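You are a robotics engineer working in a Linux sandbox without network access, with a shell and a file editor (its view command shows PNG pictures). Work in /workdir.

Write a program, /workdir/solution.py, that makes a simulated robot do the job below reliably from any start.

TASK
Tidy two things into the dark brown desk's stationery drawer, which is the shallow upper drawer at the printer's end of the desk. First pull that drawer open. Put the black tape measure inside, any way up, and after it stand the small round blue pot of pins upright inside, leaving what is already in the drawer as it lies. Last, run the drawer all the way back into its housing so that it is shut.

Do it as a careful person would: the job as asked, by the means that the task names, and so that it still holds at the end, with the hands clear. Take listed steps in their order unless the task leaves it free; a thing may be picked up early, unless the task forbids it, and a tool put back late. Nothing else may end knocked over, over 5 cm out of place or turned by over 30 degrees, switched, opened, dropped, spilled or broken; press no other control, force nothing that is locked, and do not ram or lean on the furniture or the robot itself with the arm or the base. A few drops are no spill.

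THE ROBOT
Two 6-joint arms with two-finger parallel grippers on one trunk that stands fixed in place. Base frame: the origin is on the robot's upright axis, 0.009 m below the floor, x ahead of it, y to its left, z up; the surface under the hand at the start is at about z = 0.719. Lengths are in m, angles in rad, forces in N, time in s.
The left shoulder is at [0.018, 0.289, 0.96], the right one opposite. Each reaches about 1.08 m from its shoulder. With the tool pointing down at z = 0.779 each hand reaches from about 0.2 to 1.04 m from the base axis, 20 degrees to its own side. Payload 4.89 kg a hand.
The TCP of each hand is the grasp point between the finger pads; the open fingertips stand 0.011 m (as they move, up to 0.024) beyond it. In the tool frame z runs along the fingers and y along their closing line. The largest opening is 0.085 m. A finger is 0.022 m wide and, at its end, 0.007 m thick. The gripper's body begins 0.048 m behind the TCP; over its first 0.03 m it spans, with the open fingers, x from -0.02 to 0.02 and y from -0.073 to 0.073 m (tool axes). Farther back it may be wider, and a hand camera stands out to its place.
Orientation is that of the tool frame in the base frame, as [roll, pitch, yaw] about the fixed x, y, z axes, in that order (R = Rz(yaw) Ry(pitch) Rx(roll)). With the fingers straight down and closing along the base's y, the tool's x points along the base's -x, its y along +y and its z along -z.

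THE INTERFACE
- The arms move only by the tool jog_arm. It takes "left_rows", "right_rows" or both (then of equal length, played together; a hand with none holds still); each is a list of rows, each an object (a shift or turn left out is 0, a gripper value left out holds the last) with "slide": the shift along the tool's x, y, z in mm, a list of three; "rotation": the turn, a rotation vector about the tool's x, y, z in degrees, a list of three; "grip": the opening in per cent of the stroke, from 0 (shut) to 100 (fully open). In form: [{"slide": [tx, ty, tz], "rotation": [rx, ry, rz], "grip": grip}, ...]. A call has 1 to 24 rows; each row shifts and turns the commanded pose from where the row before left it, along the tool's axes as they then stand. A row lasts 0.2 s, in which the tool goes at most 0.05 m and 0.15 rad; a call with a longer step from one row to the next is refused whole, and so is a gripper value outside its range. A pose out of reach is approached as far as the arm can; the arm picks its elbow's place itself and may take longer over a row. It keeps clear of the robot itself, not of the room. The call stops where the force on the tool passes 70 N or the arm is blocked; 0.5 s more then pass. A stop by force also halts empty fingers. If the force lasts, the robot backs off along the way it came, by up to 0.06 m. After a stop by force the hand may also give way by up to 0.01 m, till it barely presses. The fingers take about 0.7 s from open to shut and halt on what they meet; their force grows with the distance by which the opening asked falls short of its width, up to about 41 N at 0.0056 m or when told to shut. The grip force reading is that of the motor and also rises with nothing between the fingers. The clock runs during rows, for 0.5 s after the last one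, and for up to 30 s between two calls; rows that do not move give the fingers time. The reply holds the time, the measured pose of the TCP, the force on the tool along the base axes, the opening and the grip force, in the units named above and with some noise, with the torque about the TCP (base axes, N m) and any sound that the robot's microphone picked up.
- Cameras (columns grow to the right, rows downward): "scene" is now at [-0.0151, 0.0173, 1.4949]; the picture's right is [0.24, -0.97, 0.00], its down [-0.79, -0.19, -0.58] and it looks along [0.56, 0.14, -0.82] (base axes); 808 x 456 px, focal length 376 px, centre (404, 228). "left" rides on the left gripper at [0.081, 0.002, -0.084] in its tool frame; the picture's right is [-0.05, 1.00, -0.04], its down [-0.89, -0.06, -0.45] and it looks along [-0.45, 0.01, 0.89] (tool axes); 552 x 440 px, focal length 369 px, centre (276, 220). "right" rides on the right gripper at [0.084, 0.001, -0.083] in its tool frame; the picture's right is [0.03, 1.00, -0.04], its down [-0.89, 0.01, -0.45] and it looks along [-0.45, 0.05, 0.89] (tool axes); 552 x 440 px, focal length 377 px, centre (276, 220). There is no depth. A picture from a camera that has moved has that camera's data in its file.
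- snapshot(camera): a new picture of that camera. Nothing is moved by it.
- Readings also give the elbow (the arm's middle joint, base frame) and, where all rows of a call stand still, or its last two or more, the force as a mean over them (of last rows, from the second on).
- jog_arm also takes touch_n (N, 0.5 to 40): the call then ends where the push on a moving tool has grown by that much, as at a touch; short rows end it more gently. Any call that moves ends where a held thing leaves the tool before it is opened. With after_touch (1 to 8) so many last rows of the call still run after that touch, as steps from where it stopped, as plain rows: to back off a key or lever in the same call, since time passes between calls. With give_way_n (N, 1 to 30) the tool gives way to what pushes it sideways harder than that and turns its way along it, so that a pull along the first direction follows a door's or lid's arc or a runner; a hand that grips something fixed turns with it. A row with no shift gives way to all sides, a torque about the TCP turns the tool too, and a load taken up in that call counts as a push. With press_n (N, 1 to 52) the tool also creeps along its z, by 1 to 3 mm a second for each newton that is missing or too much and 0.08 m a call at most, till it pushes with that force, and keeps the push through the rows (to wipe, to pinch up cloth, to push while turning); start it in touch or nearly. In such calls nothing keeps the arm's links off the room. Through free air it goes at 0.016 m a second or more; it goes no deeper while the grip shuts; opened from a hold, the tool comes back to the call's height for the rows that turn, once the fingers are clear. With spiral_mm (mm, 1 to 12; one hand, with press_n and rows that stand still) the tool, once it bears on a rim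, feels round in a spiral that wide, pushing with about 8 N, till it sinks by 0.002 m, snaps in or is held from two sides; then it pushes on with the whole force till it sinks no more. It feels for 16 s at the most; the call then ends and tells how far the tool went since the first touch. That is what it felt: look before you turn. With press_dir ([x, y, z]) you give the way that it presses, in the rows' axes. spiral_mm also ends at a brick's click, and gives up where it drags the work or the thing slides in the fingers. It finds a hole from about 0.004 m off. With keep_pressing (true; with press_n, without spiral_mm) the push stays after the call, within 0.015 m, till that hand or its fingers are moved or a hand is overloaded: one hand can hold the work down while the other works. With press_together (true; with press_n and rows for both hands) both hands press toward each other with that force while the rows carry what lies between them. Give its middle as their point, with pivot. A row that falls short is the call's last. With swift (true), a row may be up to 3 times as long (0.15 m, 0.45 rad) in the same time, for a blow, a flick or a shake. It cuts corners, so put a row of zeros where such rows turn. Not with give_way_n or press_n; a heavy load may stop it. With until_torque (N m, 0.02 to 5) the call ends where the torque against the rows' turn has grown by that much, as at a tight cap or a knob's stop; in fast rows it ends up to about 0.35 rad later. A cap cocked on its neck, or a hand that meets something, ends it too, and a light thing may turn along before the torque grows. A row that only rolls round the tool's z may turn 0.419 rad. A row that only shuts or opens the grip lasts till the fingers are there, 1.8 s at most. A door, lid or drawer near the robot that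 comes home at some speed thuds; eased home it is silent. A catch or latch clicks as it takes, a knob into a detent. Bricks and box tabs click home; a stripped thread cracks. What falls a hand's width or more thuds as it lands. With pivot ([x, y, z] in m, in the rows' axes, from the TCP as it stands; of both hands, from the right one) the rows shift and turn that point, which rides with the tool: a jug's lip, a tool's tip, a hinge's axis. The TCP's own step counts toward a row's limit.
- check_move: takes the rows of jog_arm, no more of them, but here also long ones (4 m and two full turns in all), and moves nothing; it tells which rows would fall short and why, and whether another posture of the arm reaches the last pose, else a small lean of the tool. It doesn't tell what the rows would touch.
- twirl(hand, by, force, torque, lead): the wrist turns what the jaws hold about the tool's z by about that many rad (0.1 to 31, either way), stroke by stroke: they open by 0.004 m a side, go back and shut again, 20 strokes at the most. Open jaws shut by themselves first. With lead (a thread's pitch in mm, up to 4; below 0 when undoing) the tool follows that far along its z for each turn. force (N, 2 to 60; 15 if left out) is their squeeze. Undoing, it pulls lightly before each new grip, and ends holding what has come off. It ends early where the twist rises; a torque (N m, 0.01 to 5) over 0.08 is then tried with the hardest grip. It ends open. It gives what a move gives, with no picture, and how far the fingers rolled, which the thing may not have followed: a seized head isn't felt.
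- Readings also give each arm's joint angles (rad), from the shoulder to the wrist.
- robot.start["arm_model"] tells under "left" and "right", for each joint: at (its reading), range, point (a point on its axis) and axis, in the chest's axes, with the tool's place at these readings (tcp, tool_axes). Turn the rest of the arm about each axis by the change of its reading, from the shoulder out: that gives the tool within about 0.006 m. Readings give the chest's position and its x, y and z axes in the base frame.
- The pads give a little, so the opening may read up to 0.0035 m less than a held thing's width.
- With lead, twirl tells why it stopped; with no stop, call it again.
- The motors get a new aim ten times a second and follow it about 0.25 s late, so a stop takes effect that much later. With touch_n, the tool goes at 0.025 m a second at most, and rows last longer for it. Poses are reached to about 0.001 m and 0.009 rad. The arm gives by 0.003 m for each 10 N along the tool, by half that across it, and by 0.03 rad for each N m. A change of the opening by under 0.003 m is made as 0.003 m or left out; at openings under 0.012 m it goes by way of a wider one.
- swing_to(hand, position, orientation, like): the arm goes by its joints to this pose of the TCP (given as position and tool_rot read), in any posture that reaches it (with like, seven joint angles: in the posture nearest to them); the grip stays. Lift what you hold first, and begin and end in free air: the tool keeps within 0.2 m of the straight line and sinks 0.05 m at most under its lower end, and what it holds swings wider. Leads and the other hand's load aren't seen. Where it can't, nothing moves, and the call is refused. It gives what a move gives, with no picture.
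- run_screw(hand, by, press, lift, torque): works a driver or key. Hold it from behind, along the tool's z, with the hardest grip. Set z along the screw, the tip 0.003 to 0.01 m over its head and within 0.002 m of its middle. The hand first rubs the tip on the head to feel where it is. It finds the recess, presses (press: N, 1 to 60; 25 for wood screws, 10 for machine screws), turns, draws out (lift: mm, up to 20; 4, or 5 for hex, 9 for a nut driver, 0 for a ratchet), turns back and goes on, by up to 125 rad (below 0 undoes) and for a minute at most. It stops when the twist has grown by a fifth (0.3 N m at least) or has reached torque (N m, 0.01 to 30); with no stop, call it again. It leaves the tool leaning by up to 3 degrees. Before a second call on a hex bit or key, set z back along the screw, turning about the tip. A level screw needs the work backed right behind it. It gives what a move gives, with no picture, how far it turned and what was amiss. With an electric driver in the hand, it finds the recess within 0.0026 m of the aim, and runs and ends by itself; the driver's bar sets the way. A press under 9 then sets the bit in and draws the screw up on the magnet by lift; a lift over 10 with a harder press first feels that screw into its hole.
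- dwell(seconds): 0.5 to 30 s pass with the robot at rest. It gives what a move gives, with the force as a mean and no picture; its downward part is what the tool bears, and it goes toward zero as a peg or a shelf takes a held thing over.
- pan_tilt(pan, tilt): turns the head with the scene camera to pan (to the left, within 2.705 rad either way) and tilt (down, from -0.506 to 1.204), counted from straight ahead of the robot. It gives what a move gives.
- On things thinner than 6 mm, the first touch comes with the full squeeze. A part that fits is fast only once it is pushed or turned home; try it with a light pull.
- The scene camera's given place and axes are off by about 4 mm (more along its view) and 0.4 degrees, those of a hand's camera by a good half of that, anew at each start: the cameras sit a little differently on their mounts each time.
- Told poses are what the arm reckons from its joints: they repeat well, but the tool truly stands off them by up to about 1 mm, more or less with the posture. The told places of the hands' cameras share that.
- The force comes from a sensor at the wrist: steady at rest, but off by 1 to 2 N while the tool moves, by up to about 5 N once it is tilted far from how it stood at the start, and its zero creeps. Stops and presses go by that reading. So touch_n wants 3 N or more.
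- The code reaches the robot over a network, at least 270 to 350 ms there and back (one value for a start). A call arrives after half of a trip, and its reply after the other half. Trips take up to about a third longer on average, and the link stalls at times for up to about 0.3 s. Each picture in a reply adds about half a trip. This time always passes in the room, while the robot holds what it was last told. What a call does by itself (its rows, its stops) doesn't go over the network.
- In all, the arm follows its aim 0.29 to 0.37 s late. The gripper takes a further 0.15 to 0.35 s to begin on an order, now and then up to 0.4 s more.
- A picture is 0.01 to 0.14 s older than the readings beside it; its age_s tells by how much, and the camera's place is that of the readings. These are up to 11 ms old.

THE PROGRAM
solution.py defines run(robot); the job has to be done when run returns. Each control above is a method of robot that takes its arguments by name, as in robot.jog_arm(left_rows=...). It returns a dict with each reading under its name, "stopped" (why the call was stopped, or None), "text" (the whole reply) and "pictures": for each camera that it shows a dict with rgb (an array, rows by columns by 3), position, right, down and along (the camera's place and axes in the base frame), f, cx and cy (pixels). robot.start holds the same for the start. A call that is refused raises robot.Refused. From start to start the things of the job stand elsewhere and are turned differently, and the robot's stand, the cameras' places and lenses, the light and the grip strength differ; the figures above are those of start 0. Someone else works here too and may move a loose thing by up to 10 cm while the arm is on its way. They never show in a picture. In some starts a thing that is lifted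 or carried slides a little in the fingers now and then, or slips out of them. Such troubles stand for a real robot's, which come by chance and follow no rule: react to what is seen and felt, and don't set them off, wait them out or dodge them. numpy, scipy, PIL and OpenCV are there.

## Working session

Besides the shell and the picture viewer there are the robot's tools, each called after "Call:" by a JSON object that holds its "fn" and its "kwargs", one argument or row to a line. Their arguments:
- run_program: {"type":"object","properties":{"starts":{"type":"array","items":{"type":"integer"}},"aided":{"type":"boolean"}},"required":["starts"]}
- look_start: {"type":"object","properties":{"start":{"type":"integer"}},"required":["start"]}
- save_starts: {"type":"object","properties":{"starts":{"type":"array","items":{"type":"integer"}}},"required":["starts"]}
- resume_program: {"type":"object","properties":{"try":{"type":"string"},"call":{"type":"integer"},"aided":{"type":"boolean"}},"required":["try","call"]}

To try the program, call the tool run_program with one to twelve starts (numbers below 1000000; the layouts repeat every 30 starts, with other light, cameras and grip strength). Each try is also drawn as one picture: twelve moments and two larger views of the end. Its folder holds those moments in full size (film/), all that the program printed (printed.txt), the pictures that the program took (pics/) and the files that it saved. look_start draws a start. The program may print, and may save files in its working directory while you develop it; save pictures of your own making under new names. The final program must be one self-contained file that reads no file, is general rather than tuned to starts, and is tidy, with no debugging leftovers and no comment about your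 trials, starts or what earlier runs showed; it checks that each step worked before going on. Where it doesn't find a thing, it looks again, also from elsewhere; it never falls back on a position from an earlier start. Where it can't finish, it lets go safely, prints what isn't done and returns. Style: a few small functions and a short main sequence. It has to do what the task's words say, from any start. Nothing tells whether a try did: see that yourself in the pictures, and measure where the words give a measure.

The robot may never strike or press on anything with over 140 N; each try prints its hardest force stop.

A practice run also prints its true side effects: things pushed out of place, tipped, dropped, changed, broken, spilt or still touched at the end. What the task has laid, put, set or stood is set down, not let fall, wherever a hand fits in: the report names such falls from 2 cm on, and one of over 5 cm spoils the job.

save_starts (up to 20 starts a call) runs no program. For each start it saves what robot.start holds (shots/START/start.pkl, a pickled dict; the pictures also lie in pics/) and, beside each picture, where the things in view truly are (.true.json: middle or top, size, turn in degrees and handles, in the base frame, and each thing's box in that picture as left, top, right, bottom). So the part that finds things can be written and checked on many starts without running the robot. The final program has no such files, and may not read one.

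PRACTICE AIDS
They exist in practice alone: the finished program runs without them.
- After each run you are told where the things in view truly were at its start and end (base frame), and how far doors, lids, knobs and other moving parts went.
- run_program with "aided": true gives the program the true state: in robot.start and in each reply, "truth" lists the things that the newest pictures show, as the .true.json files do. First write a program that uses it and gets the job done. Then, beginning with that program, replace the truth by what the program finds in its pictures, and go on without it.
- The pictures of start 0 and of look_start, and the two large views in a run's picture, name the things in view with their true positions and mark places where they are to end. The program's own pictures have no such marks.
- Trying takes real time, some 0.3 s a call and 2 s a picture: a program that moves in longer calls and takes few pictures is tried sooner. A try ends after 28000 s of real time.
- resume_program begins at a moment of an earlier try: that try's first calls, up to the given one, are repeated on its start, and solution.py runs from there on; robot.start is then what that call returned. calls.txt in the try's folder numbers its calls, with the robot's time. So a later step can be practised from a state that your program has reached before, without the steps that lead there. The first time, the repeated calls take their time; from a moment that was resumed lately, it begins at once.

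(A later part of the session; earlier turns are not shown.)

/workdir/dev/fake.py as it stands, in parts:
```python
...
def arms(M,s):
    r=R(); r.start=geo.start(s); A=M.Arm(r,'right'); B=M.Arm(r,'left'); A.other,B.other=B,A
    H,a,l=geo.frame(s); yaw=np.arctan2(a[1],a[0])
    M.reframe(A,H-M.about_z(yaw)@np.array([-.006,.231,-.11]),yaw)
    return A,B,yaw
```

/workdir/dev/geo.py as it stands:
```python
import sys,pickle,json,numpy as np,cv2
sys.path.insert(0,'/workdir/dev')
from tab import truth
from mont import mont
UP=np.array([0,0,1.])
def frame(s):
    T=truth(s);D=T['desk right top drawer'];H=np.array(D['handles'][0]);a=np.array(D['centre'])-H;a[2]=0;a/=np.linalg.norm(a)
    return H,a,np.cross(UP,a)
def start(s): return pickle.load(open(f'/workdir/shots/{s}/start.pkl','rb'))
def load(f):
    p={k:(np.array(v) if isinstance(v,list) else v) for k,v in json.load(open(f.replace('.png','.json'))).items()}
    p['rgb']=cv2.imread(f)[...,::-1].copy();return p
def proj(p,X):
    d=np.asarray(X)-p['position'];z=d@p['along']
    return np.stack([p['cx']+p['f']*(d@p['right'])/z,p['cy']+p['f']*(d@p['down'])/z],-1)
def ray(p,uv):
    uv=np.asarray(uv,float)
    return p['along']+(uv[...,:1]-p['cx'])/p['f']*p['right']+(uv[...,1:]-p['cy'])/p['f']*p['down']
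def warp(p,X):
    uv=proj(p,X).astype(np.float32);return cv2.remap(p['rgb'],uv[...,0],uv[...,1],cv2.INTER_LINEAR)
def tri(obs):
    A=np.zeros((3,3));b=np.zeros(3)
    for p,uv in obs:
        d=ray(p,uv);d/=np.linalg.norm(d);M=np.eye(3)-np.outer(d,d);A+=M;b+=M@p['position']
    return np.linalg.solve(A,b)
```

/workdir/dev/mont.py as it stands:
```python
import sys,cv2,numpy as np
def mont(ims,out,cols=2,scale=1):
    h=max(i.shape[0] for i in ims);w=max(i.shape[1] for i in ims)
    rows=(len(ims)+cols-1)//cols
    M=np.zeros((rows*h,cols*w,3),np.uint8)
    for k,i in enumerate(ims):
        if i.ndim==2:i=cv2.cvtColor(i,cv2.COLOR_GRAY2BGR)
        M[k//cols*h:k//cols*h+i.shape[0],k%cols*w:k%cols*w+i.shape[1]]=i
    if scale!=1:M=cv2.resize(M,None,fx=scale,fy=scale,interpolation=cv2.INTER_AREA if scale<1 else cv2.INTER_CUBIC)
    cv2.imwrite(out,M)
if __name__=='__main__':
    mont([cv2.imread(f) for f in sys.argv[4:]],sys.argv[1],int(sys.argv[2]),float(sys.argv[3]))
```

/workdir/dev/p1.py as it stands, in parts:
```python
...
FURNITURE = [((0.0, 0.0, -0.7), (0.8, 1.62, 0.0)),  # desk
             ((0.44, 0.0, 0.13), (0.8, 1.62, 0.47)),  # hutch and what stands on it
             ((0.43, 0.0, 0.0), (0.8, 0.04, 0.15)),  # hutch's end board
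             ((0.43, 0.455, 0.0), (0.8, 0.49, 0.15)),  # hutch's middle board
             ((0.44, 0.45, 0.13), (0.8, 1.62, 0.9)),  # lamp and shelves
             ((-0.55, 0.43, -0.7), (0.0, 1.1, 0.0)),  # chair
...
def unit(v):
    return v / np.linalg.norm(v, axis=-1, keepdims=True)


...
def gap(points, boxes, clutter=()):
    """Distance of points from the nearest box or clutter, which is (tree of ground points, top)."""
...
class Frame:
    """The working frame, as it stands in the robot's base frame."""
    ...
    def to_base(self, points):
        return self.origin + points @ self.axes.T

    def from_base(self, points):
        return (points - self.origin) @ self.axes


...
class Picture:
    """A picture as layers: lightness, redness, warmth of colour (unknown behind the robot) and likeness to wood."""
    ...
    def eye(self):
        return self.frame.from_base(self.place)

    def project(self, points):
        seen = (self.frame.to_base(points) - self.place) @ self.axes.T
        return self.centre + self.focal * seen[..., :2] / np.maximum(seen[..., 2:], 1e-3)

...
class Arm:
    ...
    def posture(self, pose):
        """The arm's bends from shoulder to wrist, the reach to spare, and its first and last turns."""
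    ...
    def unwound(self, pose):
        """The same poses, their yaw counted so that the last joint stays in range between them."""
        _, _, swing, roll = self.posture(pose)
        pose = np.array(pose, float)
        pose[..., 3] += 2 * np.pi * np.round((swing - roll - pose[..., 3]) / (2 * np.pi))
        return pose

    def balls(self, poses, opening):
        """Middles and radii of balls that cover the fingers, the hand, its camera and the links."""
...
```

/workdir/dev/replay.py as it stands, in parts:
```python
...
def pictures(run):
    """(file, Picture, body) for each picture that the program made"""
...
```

```bash
cd /workdir && ls runs/027_start5 | head -30; python3 -c "
import pickle
d=pickle.load(open('shots/5/start.pkl','rb'))
import pprint
pprint.pprint(d['arm_model']['right'])
"
```

```text
calls.txt
film
film.png
frames.pkl
log.txt
pics
printed.txt
shots.json
solution.py
{'at': [0.04433, 0.21398, 0.0, 1.65265, 1.86663, 1.5708, 0.04503],
 'axis': [[0.0, 0.0, 1.0],
          [-0.0444, 0.999, 0.0],
          [0.0, 0.0, 0.0],
          [-0.0444, 0.999, 0.0],
          [0.0444, -0.999, 0.0],
          [-0.999, -0.0444, 0.0],
          [0.0, 0.0001, -1.0]],
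 'point': [[0.06, -0.42, 0.0],
           [0.0539, -0.2821, 0.0],
           [0.0539, -0.2821, 0.0],
           [0.1499, -0.409, 0.4153],
           [0.5245, -0.3924, 0.301],
           [0.5188, -0.2655, 0.301],
           [0.6187, -0.2611, 0.201]],
 'range': [[-2.96706, 2.96706],
           [-1.65806, 1.95477],
           [0.0, 0.0],
           [0.03491, 2.86234],
           [-1.15192, 4.76475],
           [-2.96706, 2.96706],
           [-3.05433, 3.05433]],
 'slides': [False, False, False, False, False, False, False],
 'tcp': [0.6187, -0.2611, 0.059],
 'tool_axes': [[-1.0, 0.0007, 0.0], [0.0007, 1.0, 0.0001], [0.0, 0.0001, -1.0]]}
```

```bash
cd /workdir && sed -n 108,130p runs/027_start5/log.txt | cut -c1-260; echo; sed -n 128,165p runs/027_start4/log.txt | cut -c1-260
```

```text
## carry False [ 0.155  0.266  0.03  -0.245  0.   ] [-0.065  0.311 -0.149  0.524  0.   ] 0.04
  218.5 r move<look_down_at<search 20 p[0.8516, -0.2089, 1.0579] F[0.4, -0.5, 0.4] w0.0852 g0.0   
  snap 21 look_down_at<search<put_away 
## spot pot of pins desk (0.58, 0, array([0.216, 0.368, 5.376])) true [0.212 0.369 0.02 ] yaw 36.0 tilt 90 err [ 3.25  -1.554]
  224.0 r move<look_down_at<search 17 p[0.8093, -0.1468, 0.8668] F[-0.2, -0.2, 0.6] w0.0852 g0.1   
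  snap 22 look_down_at<search<put_away 
## spot pot of pins desk (0.94, 1, array([0.214, 0.37 , 3.099])) true [0.212 0.369 0.02 ] yaw 36.0 tilt 90 err [1.168 0.202]
  246.2 r move<travel<transfer 24 p[0.6263, -0.2135, 0.9312] F[1.8, -1.5, 1.3] w0.0852 g0.0   
  248.8 r move<travel<transfer 8 p[0.5926, -0.2268, 0.9434] F[1.6, -0.8, 1.6] w0.0852 g0.0   
  254.6 r move<travel<transfer 24 p[0.7955, -0.1549, 0.8508] F[-0.8, 0.8, 0.0] w0.0852 g0.0   
  256.2 r move<travel<transfer 8 p[0.8123, -0.1492, 0.8436] F[-1.4, 1.1, -0.4] w0.0852 g0.1  ["stopped right hand out of reach, approached as far as the arm can: row 3 (row 3: the arm would meet the robot's body; short by 0.006 m and 0.052 rad)"] 
  259.1 r move<look_down_at<search 9 p[0.7803, -0.1257, 1.0568] F[-0.6, 0.9, -0.3] w0.0852 g0.1   
  snap 23 look_down_at<search<put_away 
## spot pot of pins desk (0.91, 1, array([0.216, 0.372, 3.085])) true [0.212 0.369 0.02 ] yaw 36.0 tilt 90 err [3.549 2.451]
  262.8 r move<look_down_at<search 8 p[0.8444, -0.1197, 0.8667] F[-0.7, 0.9, 0.0] w0.0852 g0.1   
  snap 24 look_down_at<search<put_away 
## spot pot of pins desk (0.86, 1, array([0.214, 0.371, 3.09 ])) true [0.212 0.369 0.02 ] yaw 36.0 tilt 90 err [1.498 1.279]
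  281.1 r move<travel<transfer 9 p[0.835, -0.1383, 0.8396] F[-1.0, 1.2, -0.3] w0.0852 g0.1  ["stopped right hand out of reach, approached as far as the arm can: row 8 (row 8: the arm would meet the robot's body; short by 0.004 m and 0.07 rad)"] 
  284.0 r move<look_down_at<search 9 p[0.7997, -0.0939, 1.0575] F[-0.8, 1.2, -0.4] w0.0852 g0.0   
  snap 25 look_down_at<search<put_away 
## spot pot of pins desk (0.9, 1, array([0.216, 0.372, 3.091])) true [0.212 0.369 0.02 ] yaw 36.0 tilt 90 err [3.794 2.339]
  287.7 r move<look_down_at<search 8 p[0.8147, -0.1412, 0.8665] F[-0.7, 0.8, 0.4] w0.0852 g0.1   
  snap 26 look_down_at<search<put_away 

## spot pot of pins desk None true [0.181 0.329 0.02 ] yaw -6.0 tilt 90 err 
  223.5 r move<look_down_at<search 10 p[0.6854, -0.2115, 1.0519] F[2.0, 0.0, -0.7] w0.0851 g0.1   
  snap 29 look_down_at<search<put_away 
## spot pot of pins desk (0.56, 1, array([0.171, 0.338, 2.179])) true [0.181 0.329 0.02 ] yaw -6.0 tilt 90 err [-9.482  9.294]
  227.7 r move<look_down_at<search 11 p[0.8539, -0.0928, 0.8619] F[1.5, 0.1, -0.6] w0.0851 g0.0   
  snap 30 look_down_at<search<put_away 
## spot pot of pins desk (0.82, 1, array([0.18 , 0.328, 5.289])) true [0.181 0.329 0.02 ] yaw -6.0 tilt 90 err [-0.699 -0.465]
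  241.0 r move<travel<transfer 24 p[0.8692, -0.0999, 0.848] F[0.3, -0.3, 0.1] w0.0851 g0.3   
  246.8 r move<travel<transfer 24 p[0.888, -0.1076, 0.8313] F[1.5, -0.4, -1.1] w0.0851 g0.1   
  248.6 r move<travel<transfer 4 p[0.8891, -0.1076, 0.8302] F[2.5, -0.5, -0.4] w0.0851 g0.0   
  snap 31 transfer<put_away 
## spot pot of pins desk (0.84, 1, array([0.18 , 0.33 , 5.294])) true [0.181 0.329 0.02 ] yaw -6.0 tilt 90 err [-0.99   1.571]
  251.0 r grip<take<transfer 1 p[0.8892, -0.1076, 0.8303] F[2.8, -0.4, -0.3] w0.0683 g0.0   
  255.4 r move<take<transfer 4 p[0.8891, -0.1077, 0.7442] F[2.0, 0.0, -0.3] w0.0683 g0.1   
  257.8 r grip<take<transfer 1 p[0.8889, -0.1077, 0.7443] F[1.8, 0.3, -0.1] w0.0396 g43.7   
## take True right [0.182 0.325 0.029 2.147 0.5  ] 0.04
  259.7 r move<bring<bring 5 p[0.8888, -0.1087, 0.83] F[2.3, -0.1, -1.0] w0.0396 g43.7   
  263.0 r move<bring<bring 12 p[0.6681, -0.1699, 0.8297] F[-0.1, 0.0, 0.3] w0.0396 g43.6   
  266.2 r move<bring<bring 11 p[0.5189, -0.0477, 0.8296] F[-1.5, -1.0, 2.5] w0.0396 g43.6   
  270.1 r move<bring<bring 12 p[0.5163, -0.0565, 0.6264] F[-1.1, -1.0, 1.6] w0.0396 g43.6 stopped in row 12 (right hand): the arm was blocked (hand on something outside); the commanded pose is now the measured one  {'the right wrist leant on something, up to 6
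  273.3 r move<bring<bring 11 p[0.5161, -0.0563, 0.8302] F[-1.6, -1.5, 1.7] w0.0396 g44.2   {'hardest press of base, trunk or arm so far': '49 N', 'stops so far': 1}
  276.2 r move<bring<bring 10 p[0.6638, -0.1768, 0.8303] F[-0.7, 0.3, 0.3] w0.0396 g43.7   {'hardest press of base, trunk or arm so far': '49 N', 'stops so far': 1}
  279.5 r move<bring<bring 12 p[0.8887, -0.1073, 0.8283] F[1.9, -0.5, -0.5] w0.0396 g44.1   {'hardest press of base, trunk or arm so far': '49 N', 'stops so far': 1}
  281.0 r move<bring<bring 3 p[0.8884, -0.1073, 0.7793] F[2.2, 0.1, -0.1] w0.0396 g43.7   {'hardest press of base, trunk or arm so far': '49 N', 'stops so far': 1}
  285.1 r move<bring<bring 22 p[0.8889, -0.1077, 0.7443] F[2.2, -0.2, 0.6] w0.0396 g43.6 stopped in row 16 (right hand): the force on the tool changed by as much as was asked; the commanded pose now lies on the row's line, as far along as the tool got  {'harde
  286.8 r grip<withdraw<carry 1 p[0.8889, -0.1077, 0.7443] F[2.2, -0.3, 0.1] w0.068 g0.0   {'hardest press of base, trunk or arm so far': '49 N', 'stops so far': 1}
  289.0 r move<withdraw<carry 6 p[0.8885, -0.1078, 0.8039] F[1.8, 0.1, -0.3] w0.068 g0.1   {'hardest press of base, trunk or arm so far': '49 N', 'stops so far': 1}
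  290.2 r move<rise<withdraw 1 p[0.8888, -0.1079, 0.8297] F[2.3, -0.1, -0.7] w0.068 g0.0   {'hardest press of base, trunk or arm so far': '49 N', 'stops so far': 1}
  291.7 r grip<withdraw<carry 1 p[0.8885, -0.1078, 0.8306] F[2.6, -0.3, -0.2] w0.0851 g0.0   {'hardest press of base, trunk or arm so far': '49 N', 'stops so far': 1}
## carry False [0.182 0.325 0.029 2.147 0.5  ] [-0.142  0.138 -0.153  1.833 -1.071] 0.04
  296.5 r move<look_down_at<search 18 p[0.8512, -0.1023, 1.0513] F[-0.2, 0.0, -0.5] w0.0851 g0.0   {'hardest press of base, trunk or arm so far': '49 N', 'stops so far': 1}
  snap 32 look_down_at<search<put_away 
## spot pot of pins desk (0.56, 0, array([0.174, 0.331, 5.386])) true [0.178 0.327 0.02 ] yaw -6.0 tilt 90 err [-3.87   4.312]
  300.2 r move<look_down_at<search 8 p[0.8762, -0.0675, 0.8627] F[-0.3, 0.3, -0.1] w0.0851 g0.1   {'hardest press of base, trunk or arm so far': '49 N', 'stops so far': 1}
  snap 33 look_down_at<search<put_away 
## spot pot of pins desk (0.86, 1, array([0.176, 0.329, 5.302])) true [0.178 0.327 0.02 ] yaw -6.0 tilt 90 err [-1.988  2.179]
  312.6 r move<travel<transfer 19 p[0.8862, -0.1053, 0.8303] F[2.3, -0.2, 0.3] w0.0851 g0.1   {'hardest press of base, trunk or arm so far': '49 N', 'stops so far': 1}
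  snap 34 transfer<put_away 
```

```bash
cd /workdir && cat dev/replay.py; cat /tmp/mk.py; cat dev/t_plan.py; head -30 runs/027_start4/calls.txt; grep -n "27[01]\.\|26[0-9]\." runs/027_start4/calls.txt
```

```text
import sys,pickle,glob,os,json,time; sys.path.insert(0,'/workdir/dev')
import geo
from mont import mont
exec(''.join(open(f'/workdir/dev/p{i}.py').read() for i in (1,2,3,4)))
np.set_printoptions(precision=3,suppress=True,linewidth=200)
class R: pass
def pictures(run):
    """(file, Picture, body) for each picture that the program made"""
    d='/workdir/runs/'+run; K=pickle.load(open(d+'/frames.pkl','rb')); files=sorted(glob.glob(d+'/pics/*.png'))
    files=[d+f'/pics/000_{n}.png' for n in('scene','right','left')]+[f for f in files if '/000_' not in f]
    r=R(); r.start=geo.start(0)
    for a in K[0]['arms'].values(): r.start.update(a)
    j=0
    for k in K:
        while np.linalg.norm(np.subtract(json.load(open(files[j][:-4]+'.json'))['position'],k['position']))>3e-4: j+=1
        f=files[j]; j+=1
        def make(k=k,f=f):
            b=Body(r); b.frame.origin,b.frame.axes=k['origin'],k['axes']
            for a in b.arms: a.state.update(k['arms'].get(a.name,{})); a.parked=a.name not in k['arms']
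            return Picture(geo.load(f),[a for a in b.arms if a.name in k['arms']]),b
        yield f,make,k
import pickle,sys
k=pickle.load(open(f'/workdir/runs/{sys.argv[1]}/frames.pkl','rb'))[-1]
open('/workdir/solution.py','w').write(''.join(open(f'/workdir/dev/p{i}.py').read() for i in (1,2,3,4))+f"\nK={[k['origin'].tolist(),k['axes'].tolist()]}\n"+open('/tmp/x.py').read())
import sys,time; sys.path.insert(0,'dev')
from t_corner import *
exec(open('dev/p3.py').read()+open('dev/p4.py').read())
np.set_printoptions(precision=2)
S=[s for s in shots('008_start32') if s['tag']=='drawer'][0]
F0=Frame(); F0.origin,F0.axes=desk_frame(S['truth']['desk right top drawer']); now=S['truth']['desk right top drawer']['now']
C0=clutter(handpic(S['file'],F0),Drawer(None,bar_grip(HANDLE)-[now,0,0,0,0]).inside)
def disc(c,r): return rings((r,0),(r/2,0))[:,:2]+c[:2]
starts=[int(a) for a in sys.argv[1:]] or sorted(map(int,os.listdir('shots')))
for s in starts:
    r,F,A=mk(s); T=geo.truth(s); F.origin,F.axes=desk_frame(T['desk right top drawer'])
    travels=np.linspace(0.03,DRAWER_TRAVEL,58); way=bar_grip(HANDLE)-np.outer(travels,[1,0,0,0,0])
    reach={a:longest_pull(a) for a in A}
    arm=max(A,key=reach.get); D=Drawer(arm,bar_grip(HANDLE)-[reach[arm]-.012,0,0,0,0])
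    for a in A: a.parked=a is not arm
    D.contents=[(cKDTree(C0[0].data+[now-reach[arm]+.012,0]),C0[1])]
    vr=[arm.room(arm.unwound(view(HANDLE,d,0.,sl))[None],FURNITURE)[0] for d,sl in((.36,.45),(.22,1.2))]
    line=f"{s} {arm.name[0]} {reach[arm]:.2f}/{reach[arm.other]:.2f} v{min(vr):.3f}"; 
    for th,other in((TAPE,POT),(POT,None)):
        if th.name not in T: line+=' ?'; continue
        t=T[th.name]; c=F.from_base(t['centre']); yaw=np.radians(t['yaw'])-np.arctan2(F.axes[1,0],F.axes[0,0])
        pts=[grid(np.arange(.43,.5,.01),np.arange(0,1,.01))]+[disc(F.from_base(T[n]['centre']),.025) for n in T if 'spool' in n or 'wire' in n or (other and n==other.name)]
        seen=Sighting(1,th.lies[0],np.r_[c[:2],yaw],DESK,(cKDTree(np.vstack(pts)),.055)); t0=time.time()
        W=[p for a in A for p in plans(a,th,seen,seen.lie.grips,D.inside,D.boxes,D.contents)]
        if not W:
            W=[p for a in A for p in plans(a,th,seen,seen.lie.grips,HANDY,D.boxes,[seen.clutter])]
            if W:
                p=min(W,key=lambda p:p.cost); line+=f' | STAGE c{p.cost:.1f}'; seen=seen._replace(place=np.r_[p.place[:2],yaw+p.place[3]-p.pick[3]]); W=[p for a in A for p in plans(a,th,seen,seen.lie.grips,D.inside,D.boxes,D.contents)]
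        if not W: line+=f' | NOPLAN {c}'; continue
        p=min(W,key=lambda p:p.cost); line+=f" | {p.arm.name[0]} c{p.cost:.1f} w{p.width:.3f} lean{p.pick[4]:.1f} to{p.place[:2]} {time.time()-t0:.0f}s"
        D.boxes.append(((*p.place[:2]-.04,DRAWER_FLOOR),(*p.place[:2]+.04,DRAWER_FLOOR+.07)))
    print(line)
1 4.4 s jog_arm
2 9.8 s jog_arm
3 10.1 s snapshot
4 10.7 s snapshot
5 12.3 s pan_tilt
6 12.7 s snapshot
7 18.1 s jog_arm
8 18.5 s snapshot
9 20.9 s jog_arm
10 21.3 s snapshot
11 25.2 s jog_arm
12 25.6 s snapshot
13 28.7 s jog_arm
14 29.2 s snapshot
15 31.3 s jog_arm
16 33.5 s jog_arm
17 35.8 s jog_arm
18 41.7 s jog_arm
19 44.1 s jog_arm
20 45.4 s jog_arm
21 48.0 s jog_arm
22 51.7 s jog_arm
23 52.1 s snapshot
24 54.4 s jog_arm
25 54.7 s snapshot
26 59.2 s jog_arm
27 59.6 s snapshot
28 62.8 s jog_arm
29 63.1 s snapshot
30 70.3 s jog_arm
110:110 263.0 s jog_arm
111:111 266.2 s jog_arm
112:112 270.1 s jog_arm
```

```bash
cd /workdir && cat > /tmp/a.py <<'E'
import sys; sys.path.insert(0,'/workdir/dev')
from replay import *
P=list(pictures('027_start4'))
pic,b=P[33][1]()
arm=b.arms[0]
p=b.frame.from_base(np.array([0.5163,-0.0565,0.6264])); print(p, b.frame.from_base(np.array([0.5189,-0.0477,0.8296])))
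pose=arm.unwound(np.r_[-0.142,0.138,p[2],1.833,-1.071])
m,r=arm.balls(pose[None],0.04)
for a,c in zip(m[0],r): print(a,c, gap(a,FURNITURE)-c)
print(arm.posture(pose))
E
python3 /tmp/a.py; grep -n "run_drawer" runs/027_start4/log.txt | head -3 | cut -c1-200
```

```text
[-0.139  0.13  -0.088] [-0.143  0.139  0.115]
[-0.162  0.127 -0.091] 0.011 0.15088304599677632
[-0.119  0.139 -0.091] 0.011 0.10838691713079379
[-0.173  0.146 -0.08 ] 0.013 0.1601380464051791
[-0.119  0.161 -0.08 ] 0.013 0.1060520642121104
[-0.188  0.164 -0.068] 0.017 0.17125633125594392
[-0.115  0.183 -0.068] 0.017 0.09785392685106495
[-0.21   0.191 -0.051] 0.02 0.18000000000000002
[-0.11   0.218 -0.051] 0.02 0.08952254192008728
[-0.167  0.231 -0.036] 0.041 0.1260253379972735
[-0.176  0.265 -0.017] 0.041 0.12384769164821005
[-0.188  0.308  0.007] 0.041 0.08168681937508393
[-0.151  0.171  0.025] 0.028 0.12480134143004609
[-0.16   0.205  0.024] 0.03 0.13183460500505634
[-0.336 -0.421  0.245] 0.075 0.125
[-0.407 -0.402  0.245] 0.075 0.125
[-0.388 -0.336  0.263] 0.075 0.125
[-0.368 -0.271  0.281] 0.075 0.125
[-0.348 -0.205  0.299] 0.075 0.125
[-0.329 -0.139  0.317] 0.075 0.125
[-0.309 -0.074  0.335] 0.075 0.125
[-0.29  -0.008  0.353] 0.075 0.125
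[-0.225 -0.025  0.353] 0.075 0.125
[-0.16  -0.042  0.353] 0.075 0.125
[-0.149  0.001  0.318] 0.07 0.13
[-0.137  0.044  0.284] 0.07 0.13
[-0.126  0.086  0.25 ] 0.07 0.13
[-0.115  0.129  0.215] 0.07 0.13
[-0.104  0.172  0.181] 0.07 0.13
[-0.092  0.215  0.147] 0.07 0.10316996695565417
[-0.081  0.257  0.112] 0.07 0.06838867251943145
[-0.124  0.269  0.112] 0.064 0.10338810746637403
[-0.167  0.28   0.112] 0.064 0.12309323573358241
[-0.211  0.292  0.112] 0.064 0.11411156386229801
[-0.204  0.317  0.07 ] 0.052 0.08051107118644124
[-0.197  0.343  0.028] 0.052 0.03911807831059499
(array([[-0.265, -0.44 ,  0.245],
       [-0.407, -0.402,  0.245],
       [-0.29 , -0.008,  0.353],
       [-0.16 , -0.042,  0.353],
       [-0.081,  0.257,  0.112],
       [-0.211,  0.292,  0.112],
       [-0.197,  0.343,  0.028]]), np.float64(0.08389848738567363), np.float64(1.3130522891614902), np.float64(-0.2677758953882625))
21:  31.3 r move<take_bar<run_drawer 4 p[0.6677, -0.05, 0.6311] F[-0.8, 0.1, -0.6] w0.0851 g0.0   
22:  33.5 r move<take_bar<run_drawer 2 p[0.6795, -0.0613, 0.6067] F[-0.4, 0.0, 0.1] w0.0851 g0.1   
23:  35.8 r grip<take_bar<run_drawer 1 p[0.6779, -0.0631, 0.6063] F[-2.7, -7.2, 0.3] w0.0696 g43.7   
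```

```bash
cd /workdir && cat > /tmp/x.py <<'E'
def run(robot):
    robot.pan_tilt(pan=0.0, tilt=1.0)
    robot.snapshot(camera='scene'); robot.snapshot(camera='right'); robot.snapshot(camera='left')
    print(robot.start['right_joint angles'], robot.start['right_tool_rot'])
E
python3 /tmp/mk.py 027_start4
```

```text
(no output)
```

Call:
{"fn": "resume_program", "kwargs": {
  "try": "027_start4",
  "call": 112,
  "aided": true
}}

```text
start 4: the program ran to its end; ended at 273 s after 4 calls; force stops 0; side effects: phial is still touched; picture: runs/028_start4/film.png
truly, at the start (base frame, m): desk right top drawer middle [0.858, -0.21, 0.562], slid to 0.0 (shut 0.0, open 0.38); tape measure middle [0.826, -0.267, 0.748], turned -15.0 degrees; pot of pins middle [0.856, -0.384, 0.737], turned 80.0 degrees; wire spool middle [1.002, -0.028, 0.74], turned -39.0 degrees
truly, at the end (base frame, m): desk right top drawer middle [0.573, 0.022, 0.562], slid to 0.3679 (shut 0.0, open 0.38); tape measure middle [0.686, 0.038, 0.569], turned 167.0 degrees; pot of pins middle [0.512, -0.065, 0.623], turned 50.0 degrees; usb stick middle [0.538, 0.044, 0.54], turned -118.0 degrees; sticky notes middle [0.423, 0.011, 0.541], turned -108.0 degrees; magnifying glass middle [0.62, -0.097, 0.545], turned -87.0 degrees; eraser middle [0.459, 0.102, 0.541], turned -104.0 degrees; calculator middle [0.582, 0.145, 0.546], turned -127.0 degrees
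truly, parts that move: desk right top drawer slides from 0 (shut) to 380 (open) mm: 0 at the start, 0 to 367.9 on the way, 367.9 at the end; desk right writing slide slides from 0 (shut) to 300 (open) mm: 0 at the start, 0 to 0 on the way, 0 at the end; desk right file drawer slides from 0 (shut) to 400 (open) mm: 0 at the start, 0 to 0 on the way, 0 at the end; stapler arm turns from 0 (shut) to 9 (open) degrees: -0 at the start, -0 to -0 on the way, -0 at the end; printer power switch turns from 0 (shut) to 18 (open) degrees: -0 at the start, -0 to -0 on the way, -0 at the end
[0.625, 1.286, 0.0, 0.977, 1.272, 2.026, -0.267] [-3.115, -1.056, -2.016]
```

```bash
cd /workdir && ls runs/028_start4 runs/028_start4/film runs/028_start4/pics
```

```text
runs/028_start4:
calls.txt
film
film.png
pics
printed.txt
solution.py

runs/028_start4/film:
00_0s.png
01_25s.png
02_48s.png
03_70s.png
04_88s.png
05_105s.png
06_126s.png
07_151s.png
08_178s.png
09_215s.png
10_255s.png
11_273s.png

runs/028_start4/pics:
146_scene.json
146_scene.png
147_right.json
147_right.png
148_left.json
148_left.png
```

View /workdir/runs/028_start4/film.png

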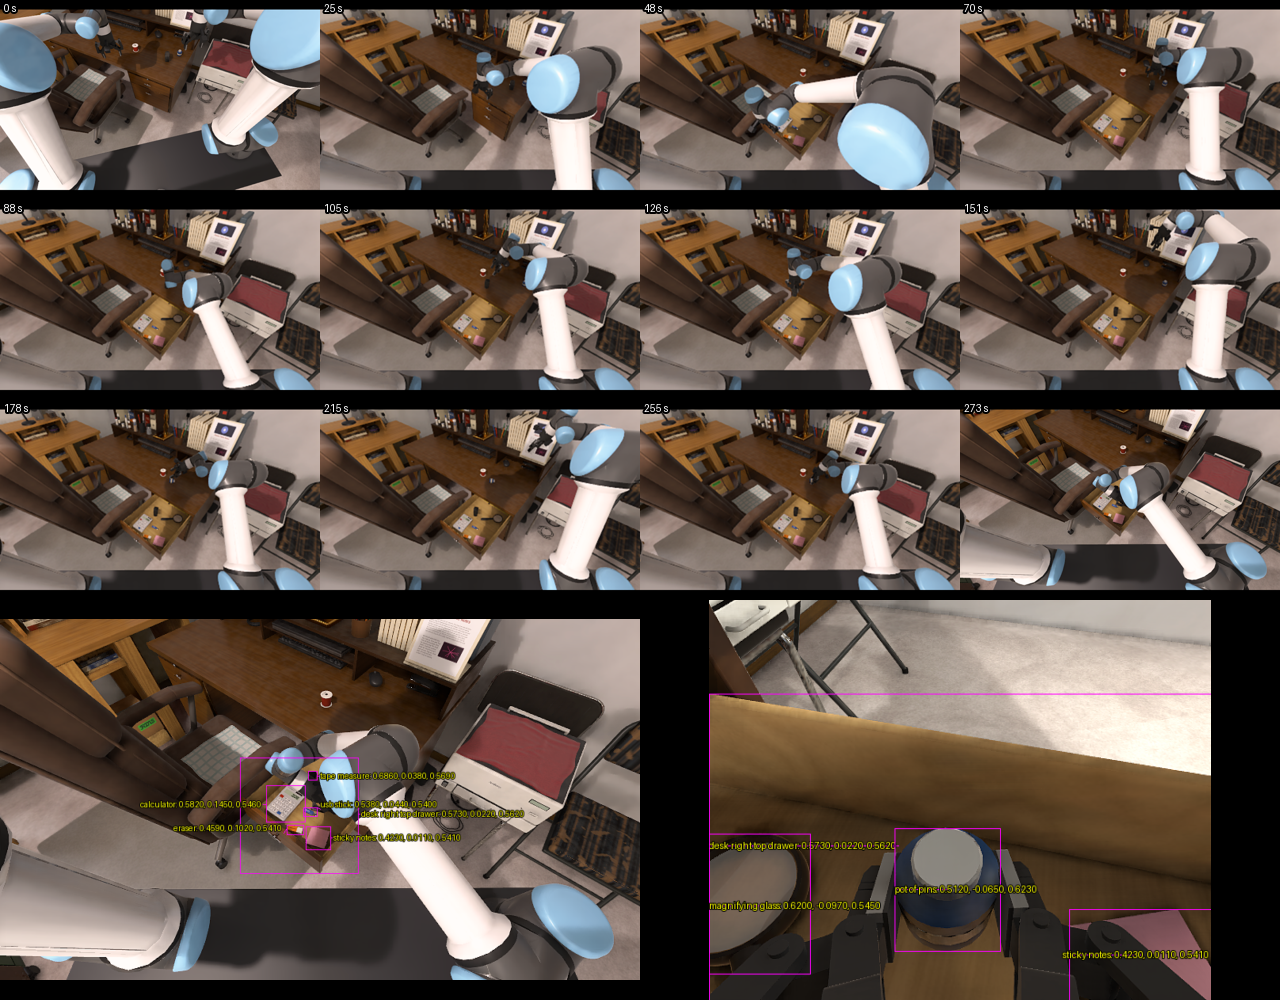

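```bash
cd /workdir && cat > /tmp/a.py <<'E'
import sys; sys.path.insert(0,'/workdir/dev')
from replay import *
P=list(pictures('027_start4'))
pic,b=P[33][1]()
arm=b.arms[0]
d=geo.load('/workdir/runs/028_start4/pics/146_scene.png')
S=Picture(d,b.arms)
pose=arm.unwound(np.r_[-0.139,0.13,-0.088,1.833,-1.056])
m,r=arm.balls(pose[None],0.04)
Z=4
im=cv2.resize(d['rgb'][...,::-1],None,fx=Z,fy=Z,interpolation=cv2.INTER_CUBIC); im0=im.copy()
for a,c in list(zip(m,r))[-6:]+list(zip(m,r))[8:11]:
    px=(S.project(a)+.5)*Z; dep=(b.frame.to_base(a)-S.place)@S.axes[2]
    cv2.circle(im,px.astype(int),int(Z*S.focal*c/dep),(0,255,0),1)
for z in (0,):
  q=(S.project(np.array([[-.55,.43,z],[0,.43,z]]))+.5)*Z; cv2.line(im,q[0].astype(int),q[1].astype(int),(0,0,255),1)
cv2.imwrite('/tmp/m.png',np.hstack([i[120*Z:320*Z,240*Z:440*Z] for i in (im0,im)]))
E
python3 /tmp/a.py
```

```text
Traceback (most recent call last):
  File "/tmp/a.py", line 14, in <module>
    cv2.circle(im,px.astype(int),int(Z*S.focal*c/dep),(0,255,0),1)
                                 ~~~^^^^^^^^^^^^^^^^^
TypeError: only length-1 arrays can be converted to Python scalars
```

View /tmp/m.png

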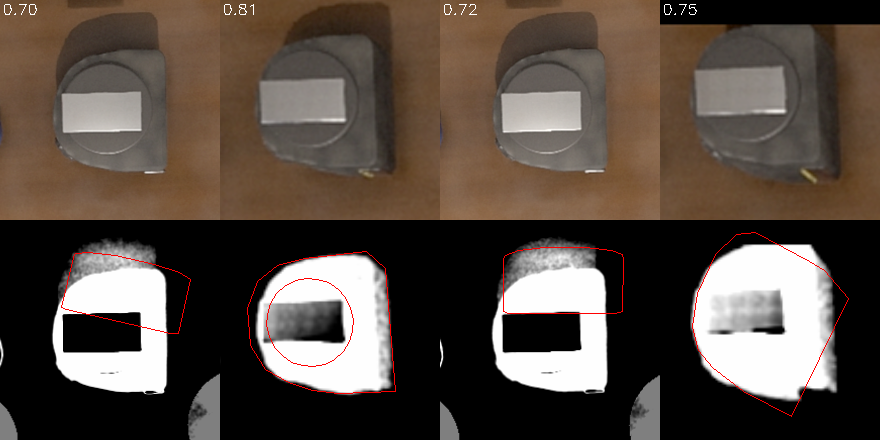

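```bash
cd /workdir && sed -i 's/^Z=4/m=m[0]; Z=4/' /tmp/a.py && python3 /tmp/a.py
```

```text
(no output)
```

View /tmp/m.png

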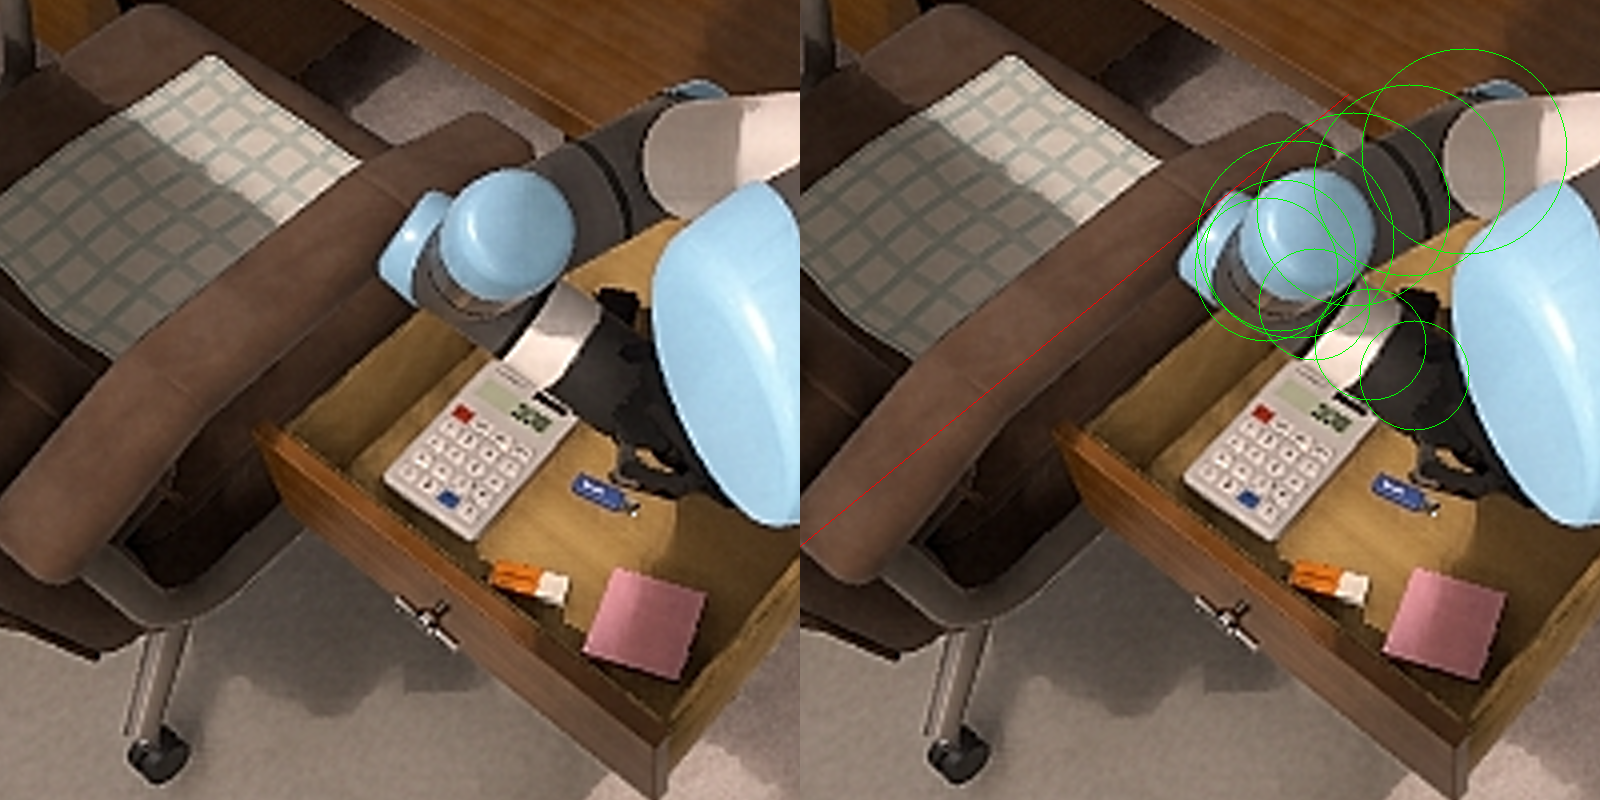

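```bash
cd /workdir && cat > /tmp/a.py <<'E'
import sys; sys.path.insert(0,'/workdir/dev')
from replay import *
P=list(pictures('027_start4'))
out=[]
for i,(f,make,k) in enumerate(P):
    d=geo.load(f); F=Frame(); F.origin,F.axes=P[-1][2]['origin'],P[-1][2]['axes']
    A=np.array([d['right'],d['down'],d['along']]); s=(F.to_base(np.array([-.2,.45,-0.02]))-d['position'])@A.T
    px=np.array([d['cx'],d['cy']])+d['f']*s[:2]/s[2]
    if s[2]>0 and 0<px[0]<2*d['cx'] and 0<px[1]<2*d['cy']: print(i,f,F.from_base(np.array(d['position'])),px); out.append(cv2.resize(d['rgb'][...,::-1],(552,440)))
out=out[:9]+[0*out[0]]*(9-len(out[:9]))
cv2.imwrite('/tmp/m.png',np.vstack([np.hstack(out[i:i+3]) for i in (0,3,6)]))
E
python3 /tmp/a.py
```

```text
0 /workdir/runs/027_start4/pics/000_scene.png [-0.581 -0.175  0.775] [272.403 191.011]
2 /workdir/runs/027_start4/pics/000_left.png [-0.177  0.325  0.314] [413.074 122.103]
3 /workdir/runs/027_start4/pics/004_right.png [-0.059 -0.221  0.803] [456.55 229.73]
4 /workdir/runs/027_start4/pics/005_left.png [-0.499  0.28   0.798] [325.974 210.385]
5 /workdir/runs/027_start4/pics/007_scene.png [-0.581 -0.156  0.788] [330.732 235.203]
6 /workdir/runs/027_start4/pics/010_right.png [0.04  0.171 0.478] [484.818 165.827]
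7 /workdir/runs/027_start4/pics/012_right.png [0.106 0.118 0.48 ] [538.073 171.032]
11 /workdir/runs/027_start4/pics/032_right.png [-0.13   0.295  0.272] [428.306 158.891]
18 /workdir/runs/027_start4/pics/082_right.png [-0.082  0.318  0.262] [436.611 145.095]
19 /workdir/runs/027_start4/pics/084_right.png [-0.054  0.294  0.262] [468.79  122.499]
23 /workdir/runs/027_start4/pics/108_right.png [0.193 0.327 0.452] [53.232 26.772]
33 /workdir/runs/027_start4/pics/134_right.png [0.245 0.231 0.154] [445.953 306.033]
36 /workdir/runs/027_start4/pics/160_right.png [0.244 0.23  0.142] [437.912 281.961]
```

View /tmp/m.png

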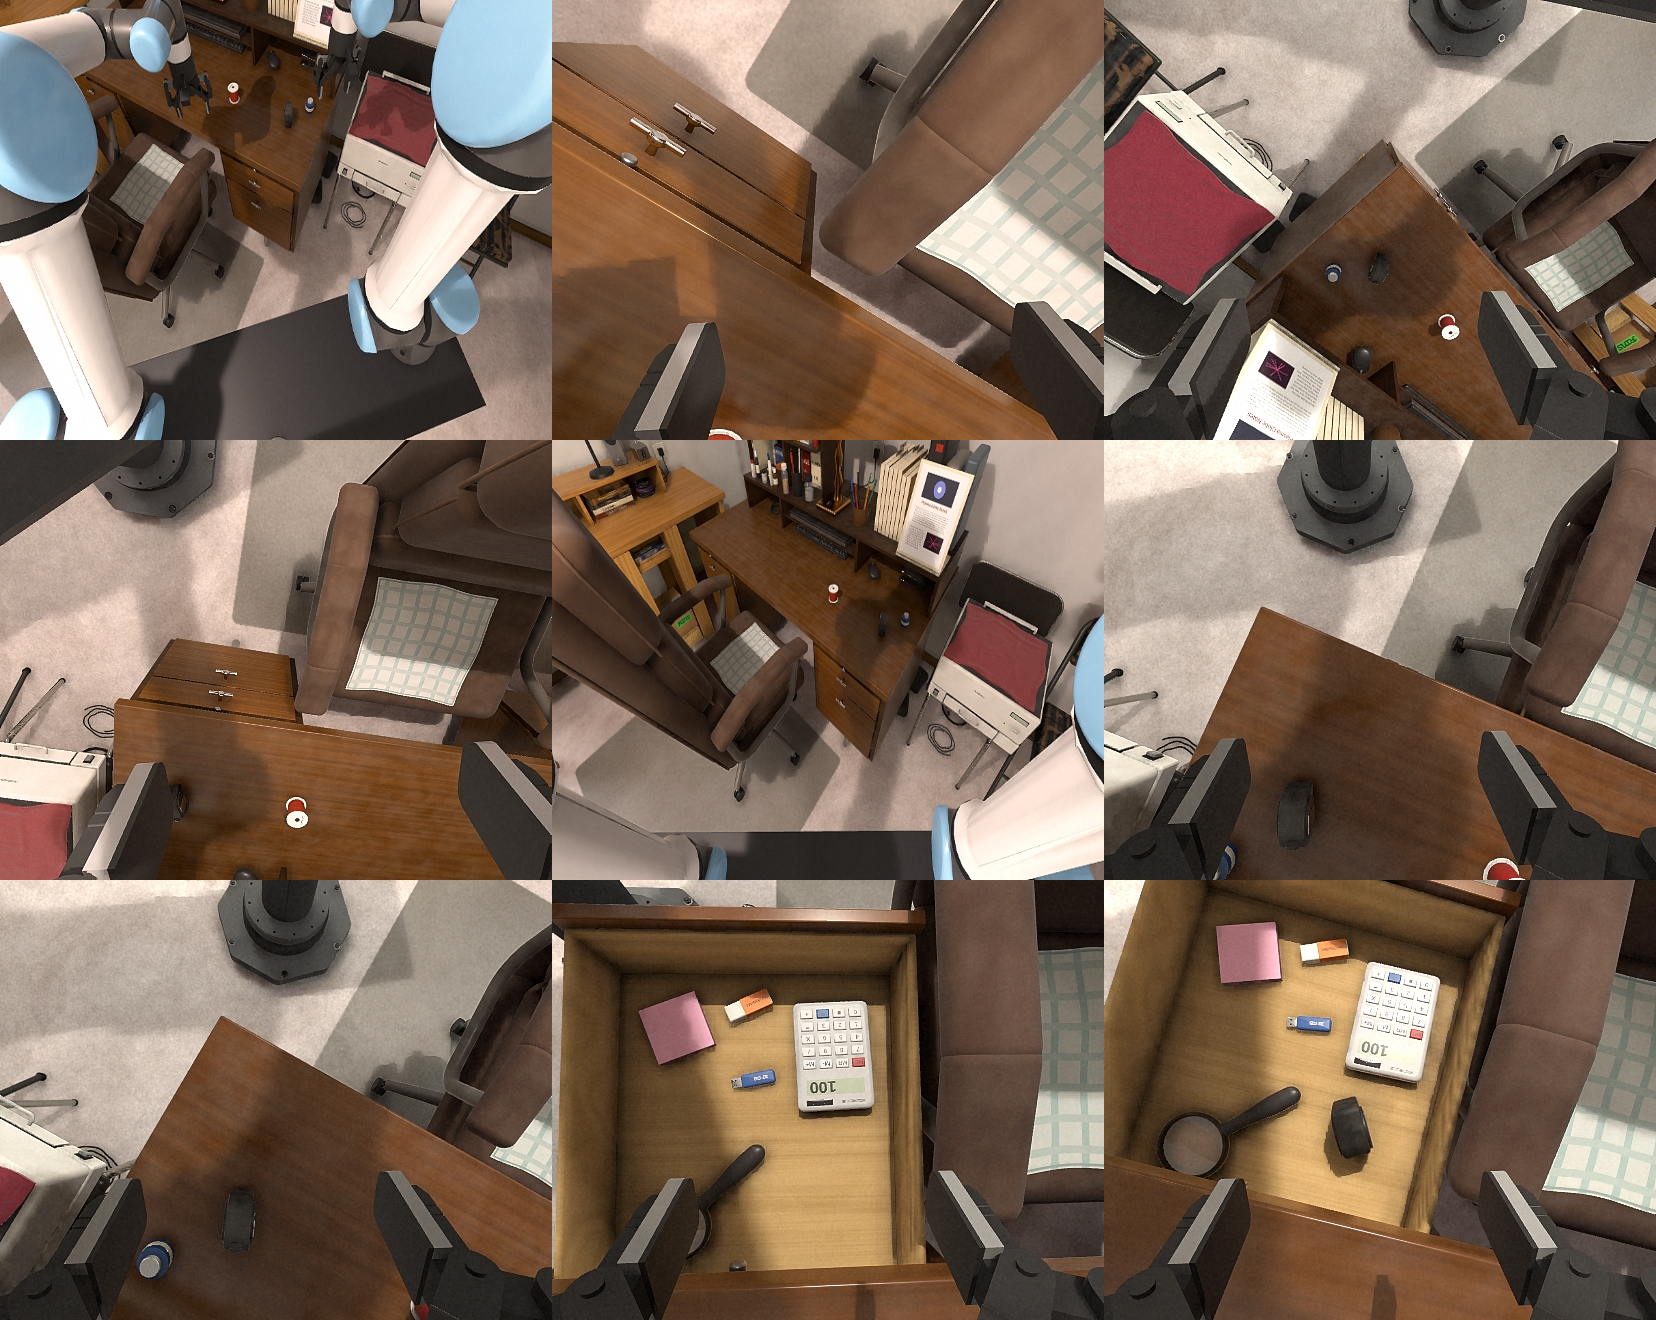

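```bash
cd /workdir && cat > /tmp/a.py <<'E'
import sys; sys.path.insert(0,'/workdir/dev')
from replay import *
P=list(pictures('027_start4'))
F=Frame(); F.origin,F.axes=P[-1][2]['origin'],P[-1][2]['axes']
def tri(obs):
    M=np.zeros((3,3)); v=np.zeros(3)
    for i,px in obs:
        d=geo.load(P[i][0]); A=np.array([d['right'],d['down'],d['along']]); r=unit(np.r_[(np.array(px)-[d['cx'],d['cy']])/d['f'],1]@A)
        Q=np.eye(3)-np.outer(r,r); M+=Q; v+=Q@d['position']
    return F.from_base(np.linalg.solve(M,v))
print(tri([(2,(448,178)),(11,(490,173)),(6,(506,172)),(4,(350,232))]))
print(tri([(2,(363,120)),(11,(388,175)),(6,(456,160)),(4,(308,228))]))
E
python3 /tmp/a.py
```

```text
[-0.182  0.485  0.015]
[-0.176  0.402  0.015]
```

```bash
cd /workdir && cat > /tmp/a.py <<'E'
import sys; sys.path.insert(0,'/workdir/dev')
from replay import *
out=[]
for run in ['027_start4','027_start5','027_start6','027_start7','024_start17','024_start23','024_start33','024_start88','024_start93','018_start28','018_start75','014_start35']:
    P=list(pictures(run))
    F=Frame(); F.origin,F.axes=P[-1][2]['origin'],P[-1][2]['axes']
    f=[p[0] for p in P if 'scene' in p[0]][1]
    d=geo.load(f); A=np.array([d['right'],d['down'],d['along']])
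    def pr(p): s=(F.to_base(np.array(p))-d['position'])@A.T; return np.array([d['cx'],d['cy']])+d['f']*s[:2]/s[2]
    im=np.ascontiguousarray(d['rgb'][...,::-1])
    for a,b in [((-.182,.485,.015),(-.176,.402,.015)),((0,.39,.035),(-.55,.39,.035)),((-.45,.47,.55),(-.45,.47,0))]:
        cv2.line(im,pr(a).astype(int),pr(b).astype(int),(0,255,0),1)
    c=pr((-.3,.5,0.05)); im=cv2.warpAffine(im,np.array([[1.3,0,200-1.3*c[0]],[0,1.3,200-1.3*c[1]]]),(400,400)); out.append(im)
cv2.imwrite('/tmp/m.png',np.vstack([np.hstack(out[i:i+4]) for i in (0,4,8)]))
E
python3 /tmp/a.py
```

```text
(no output)
```

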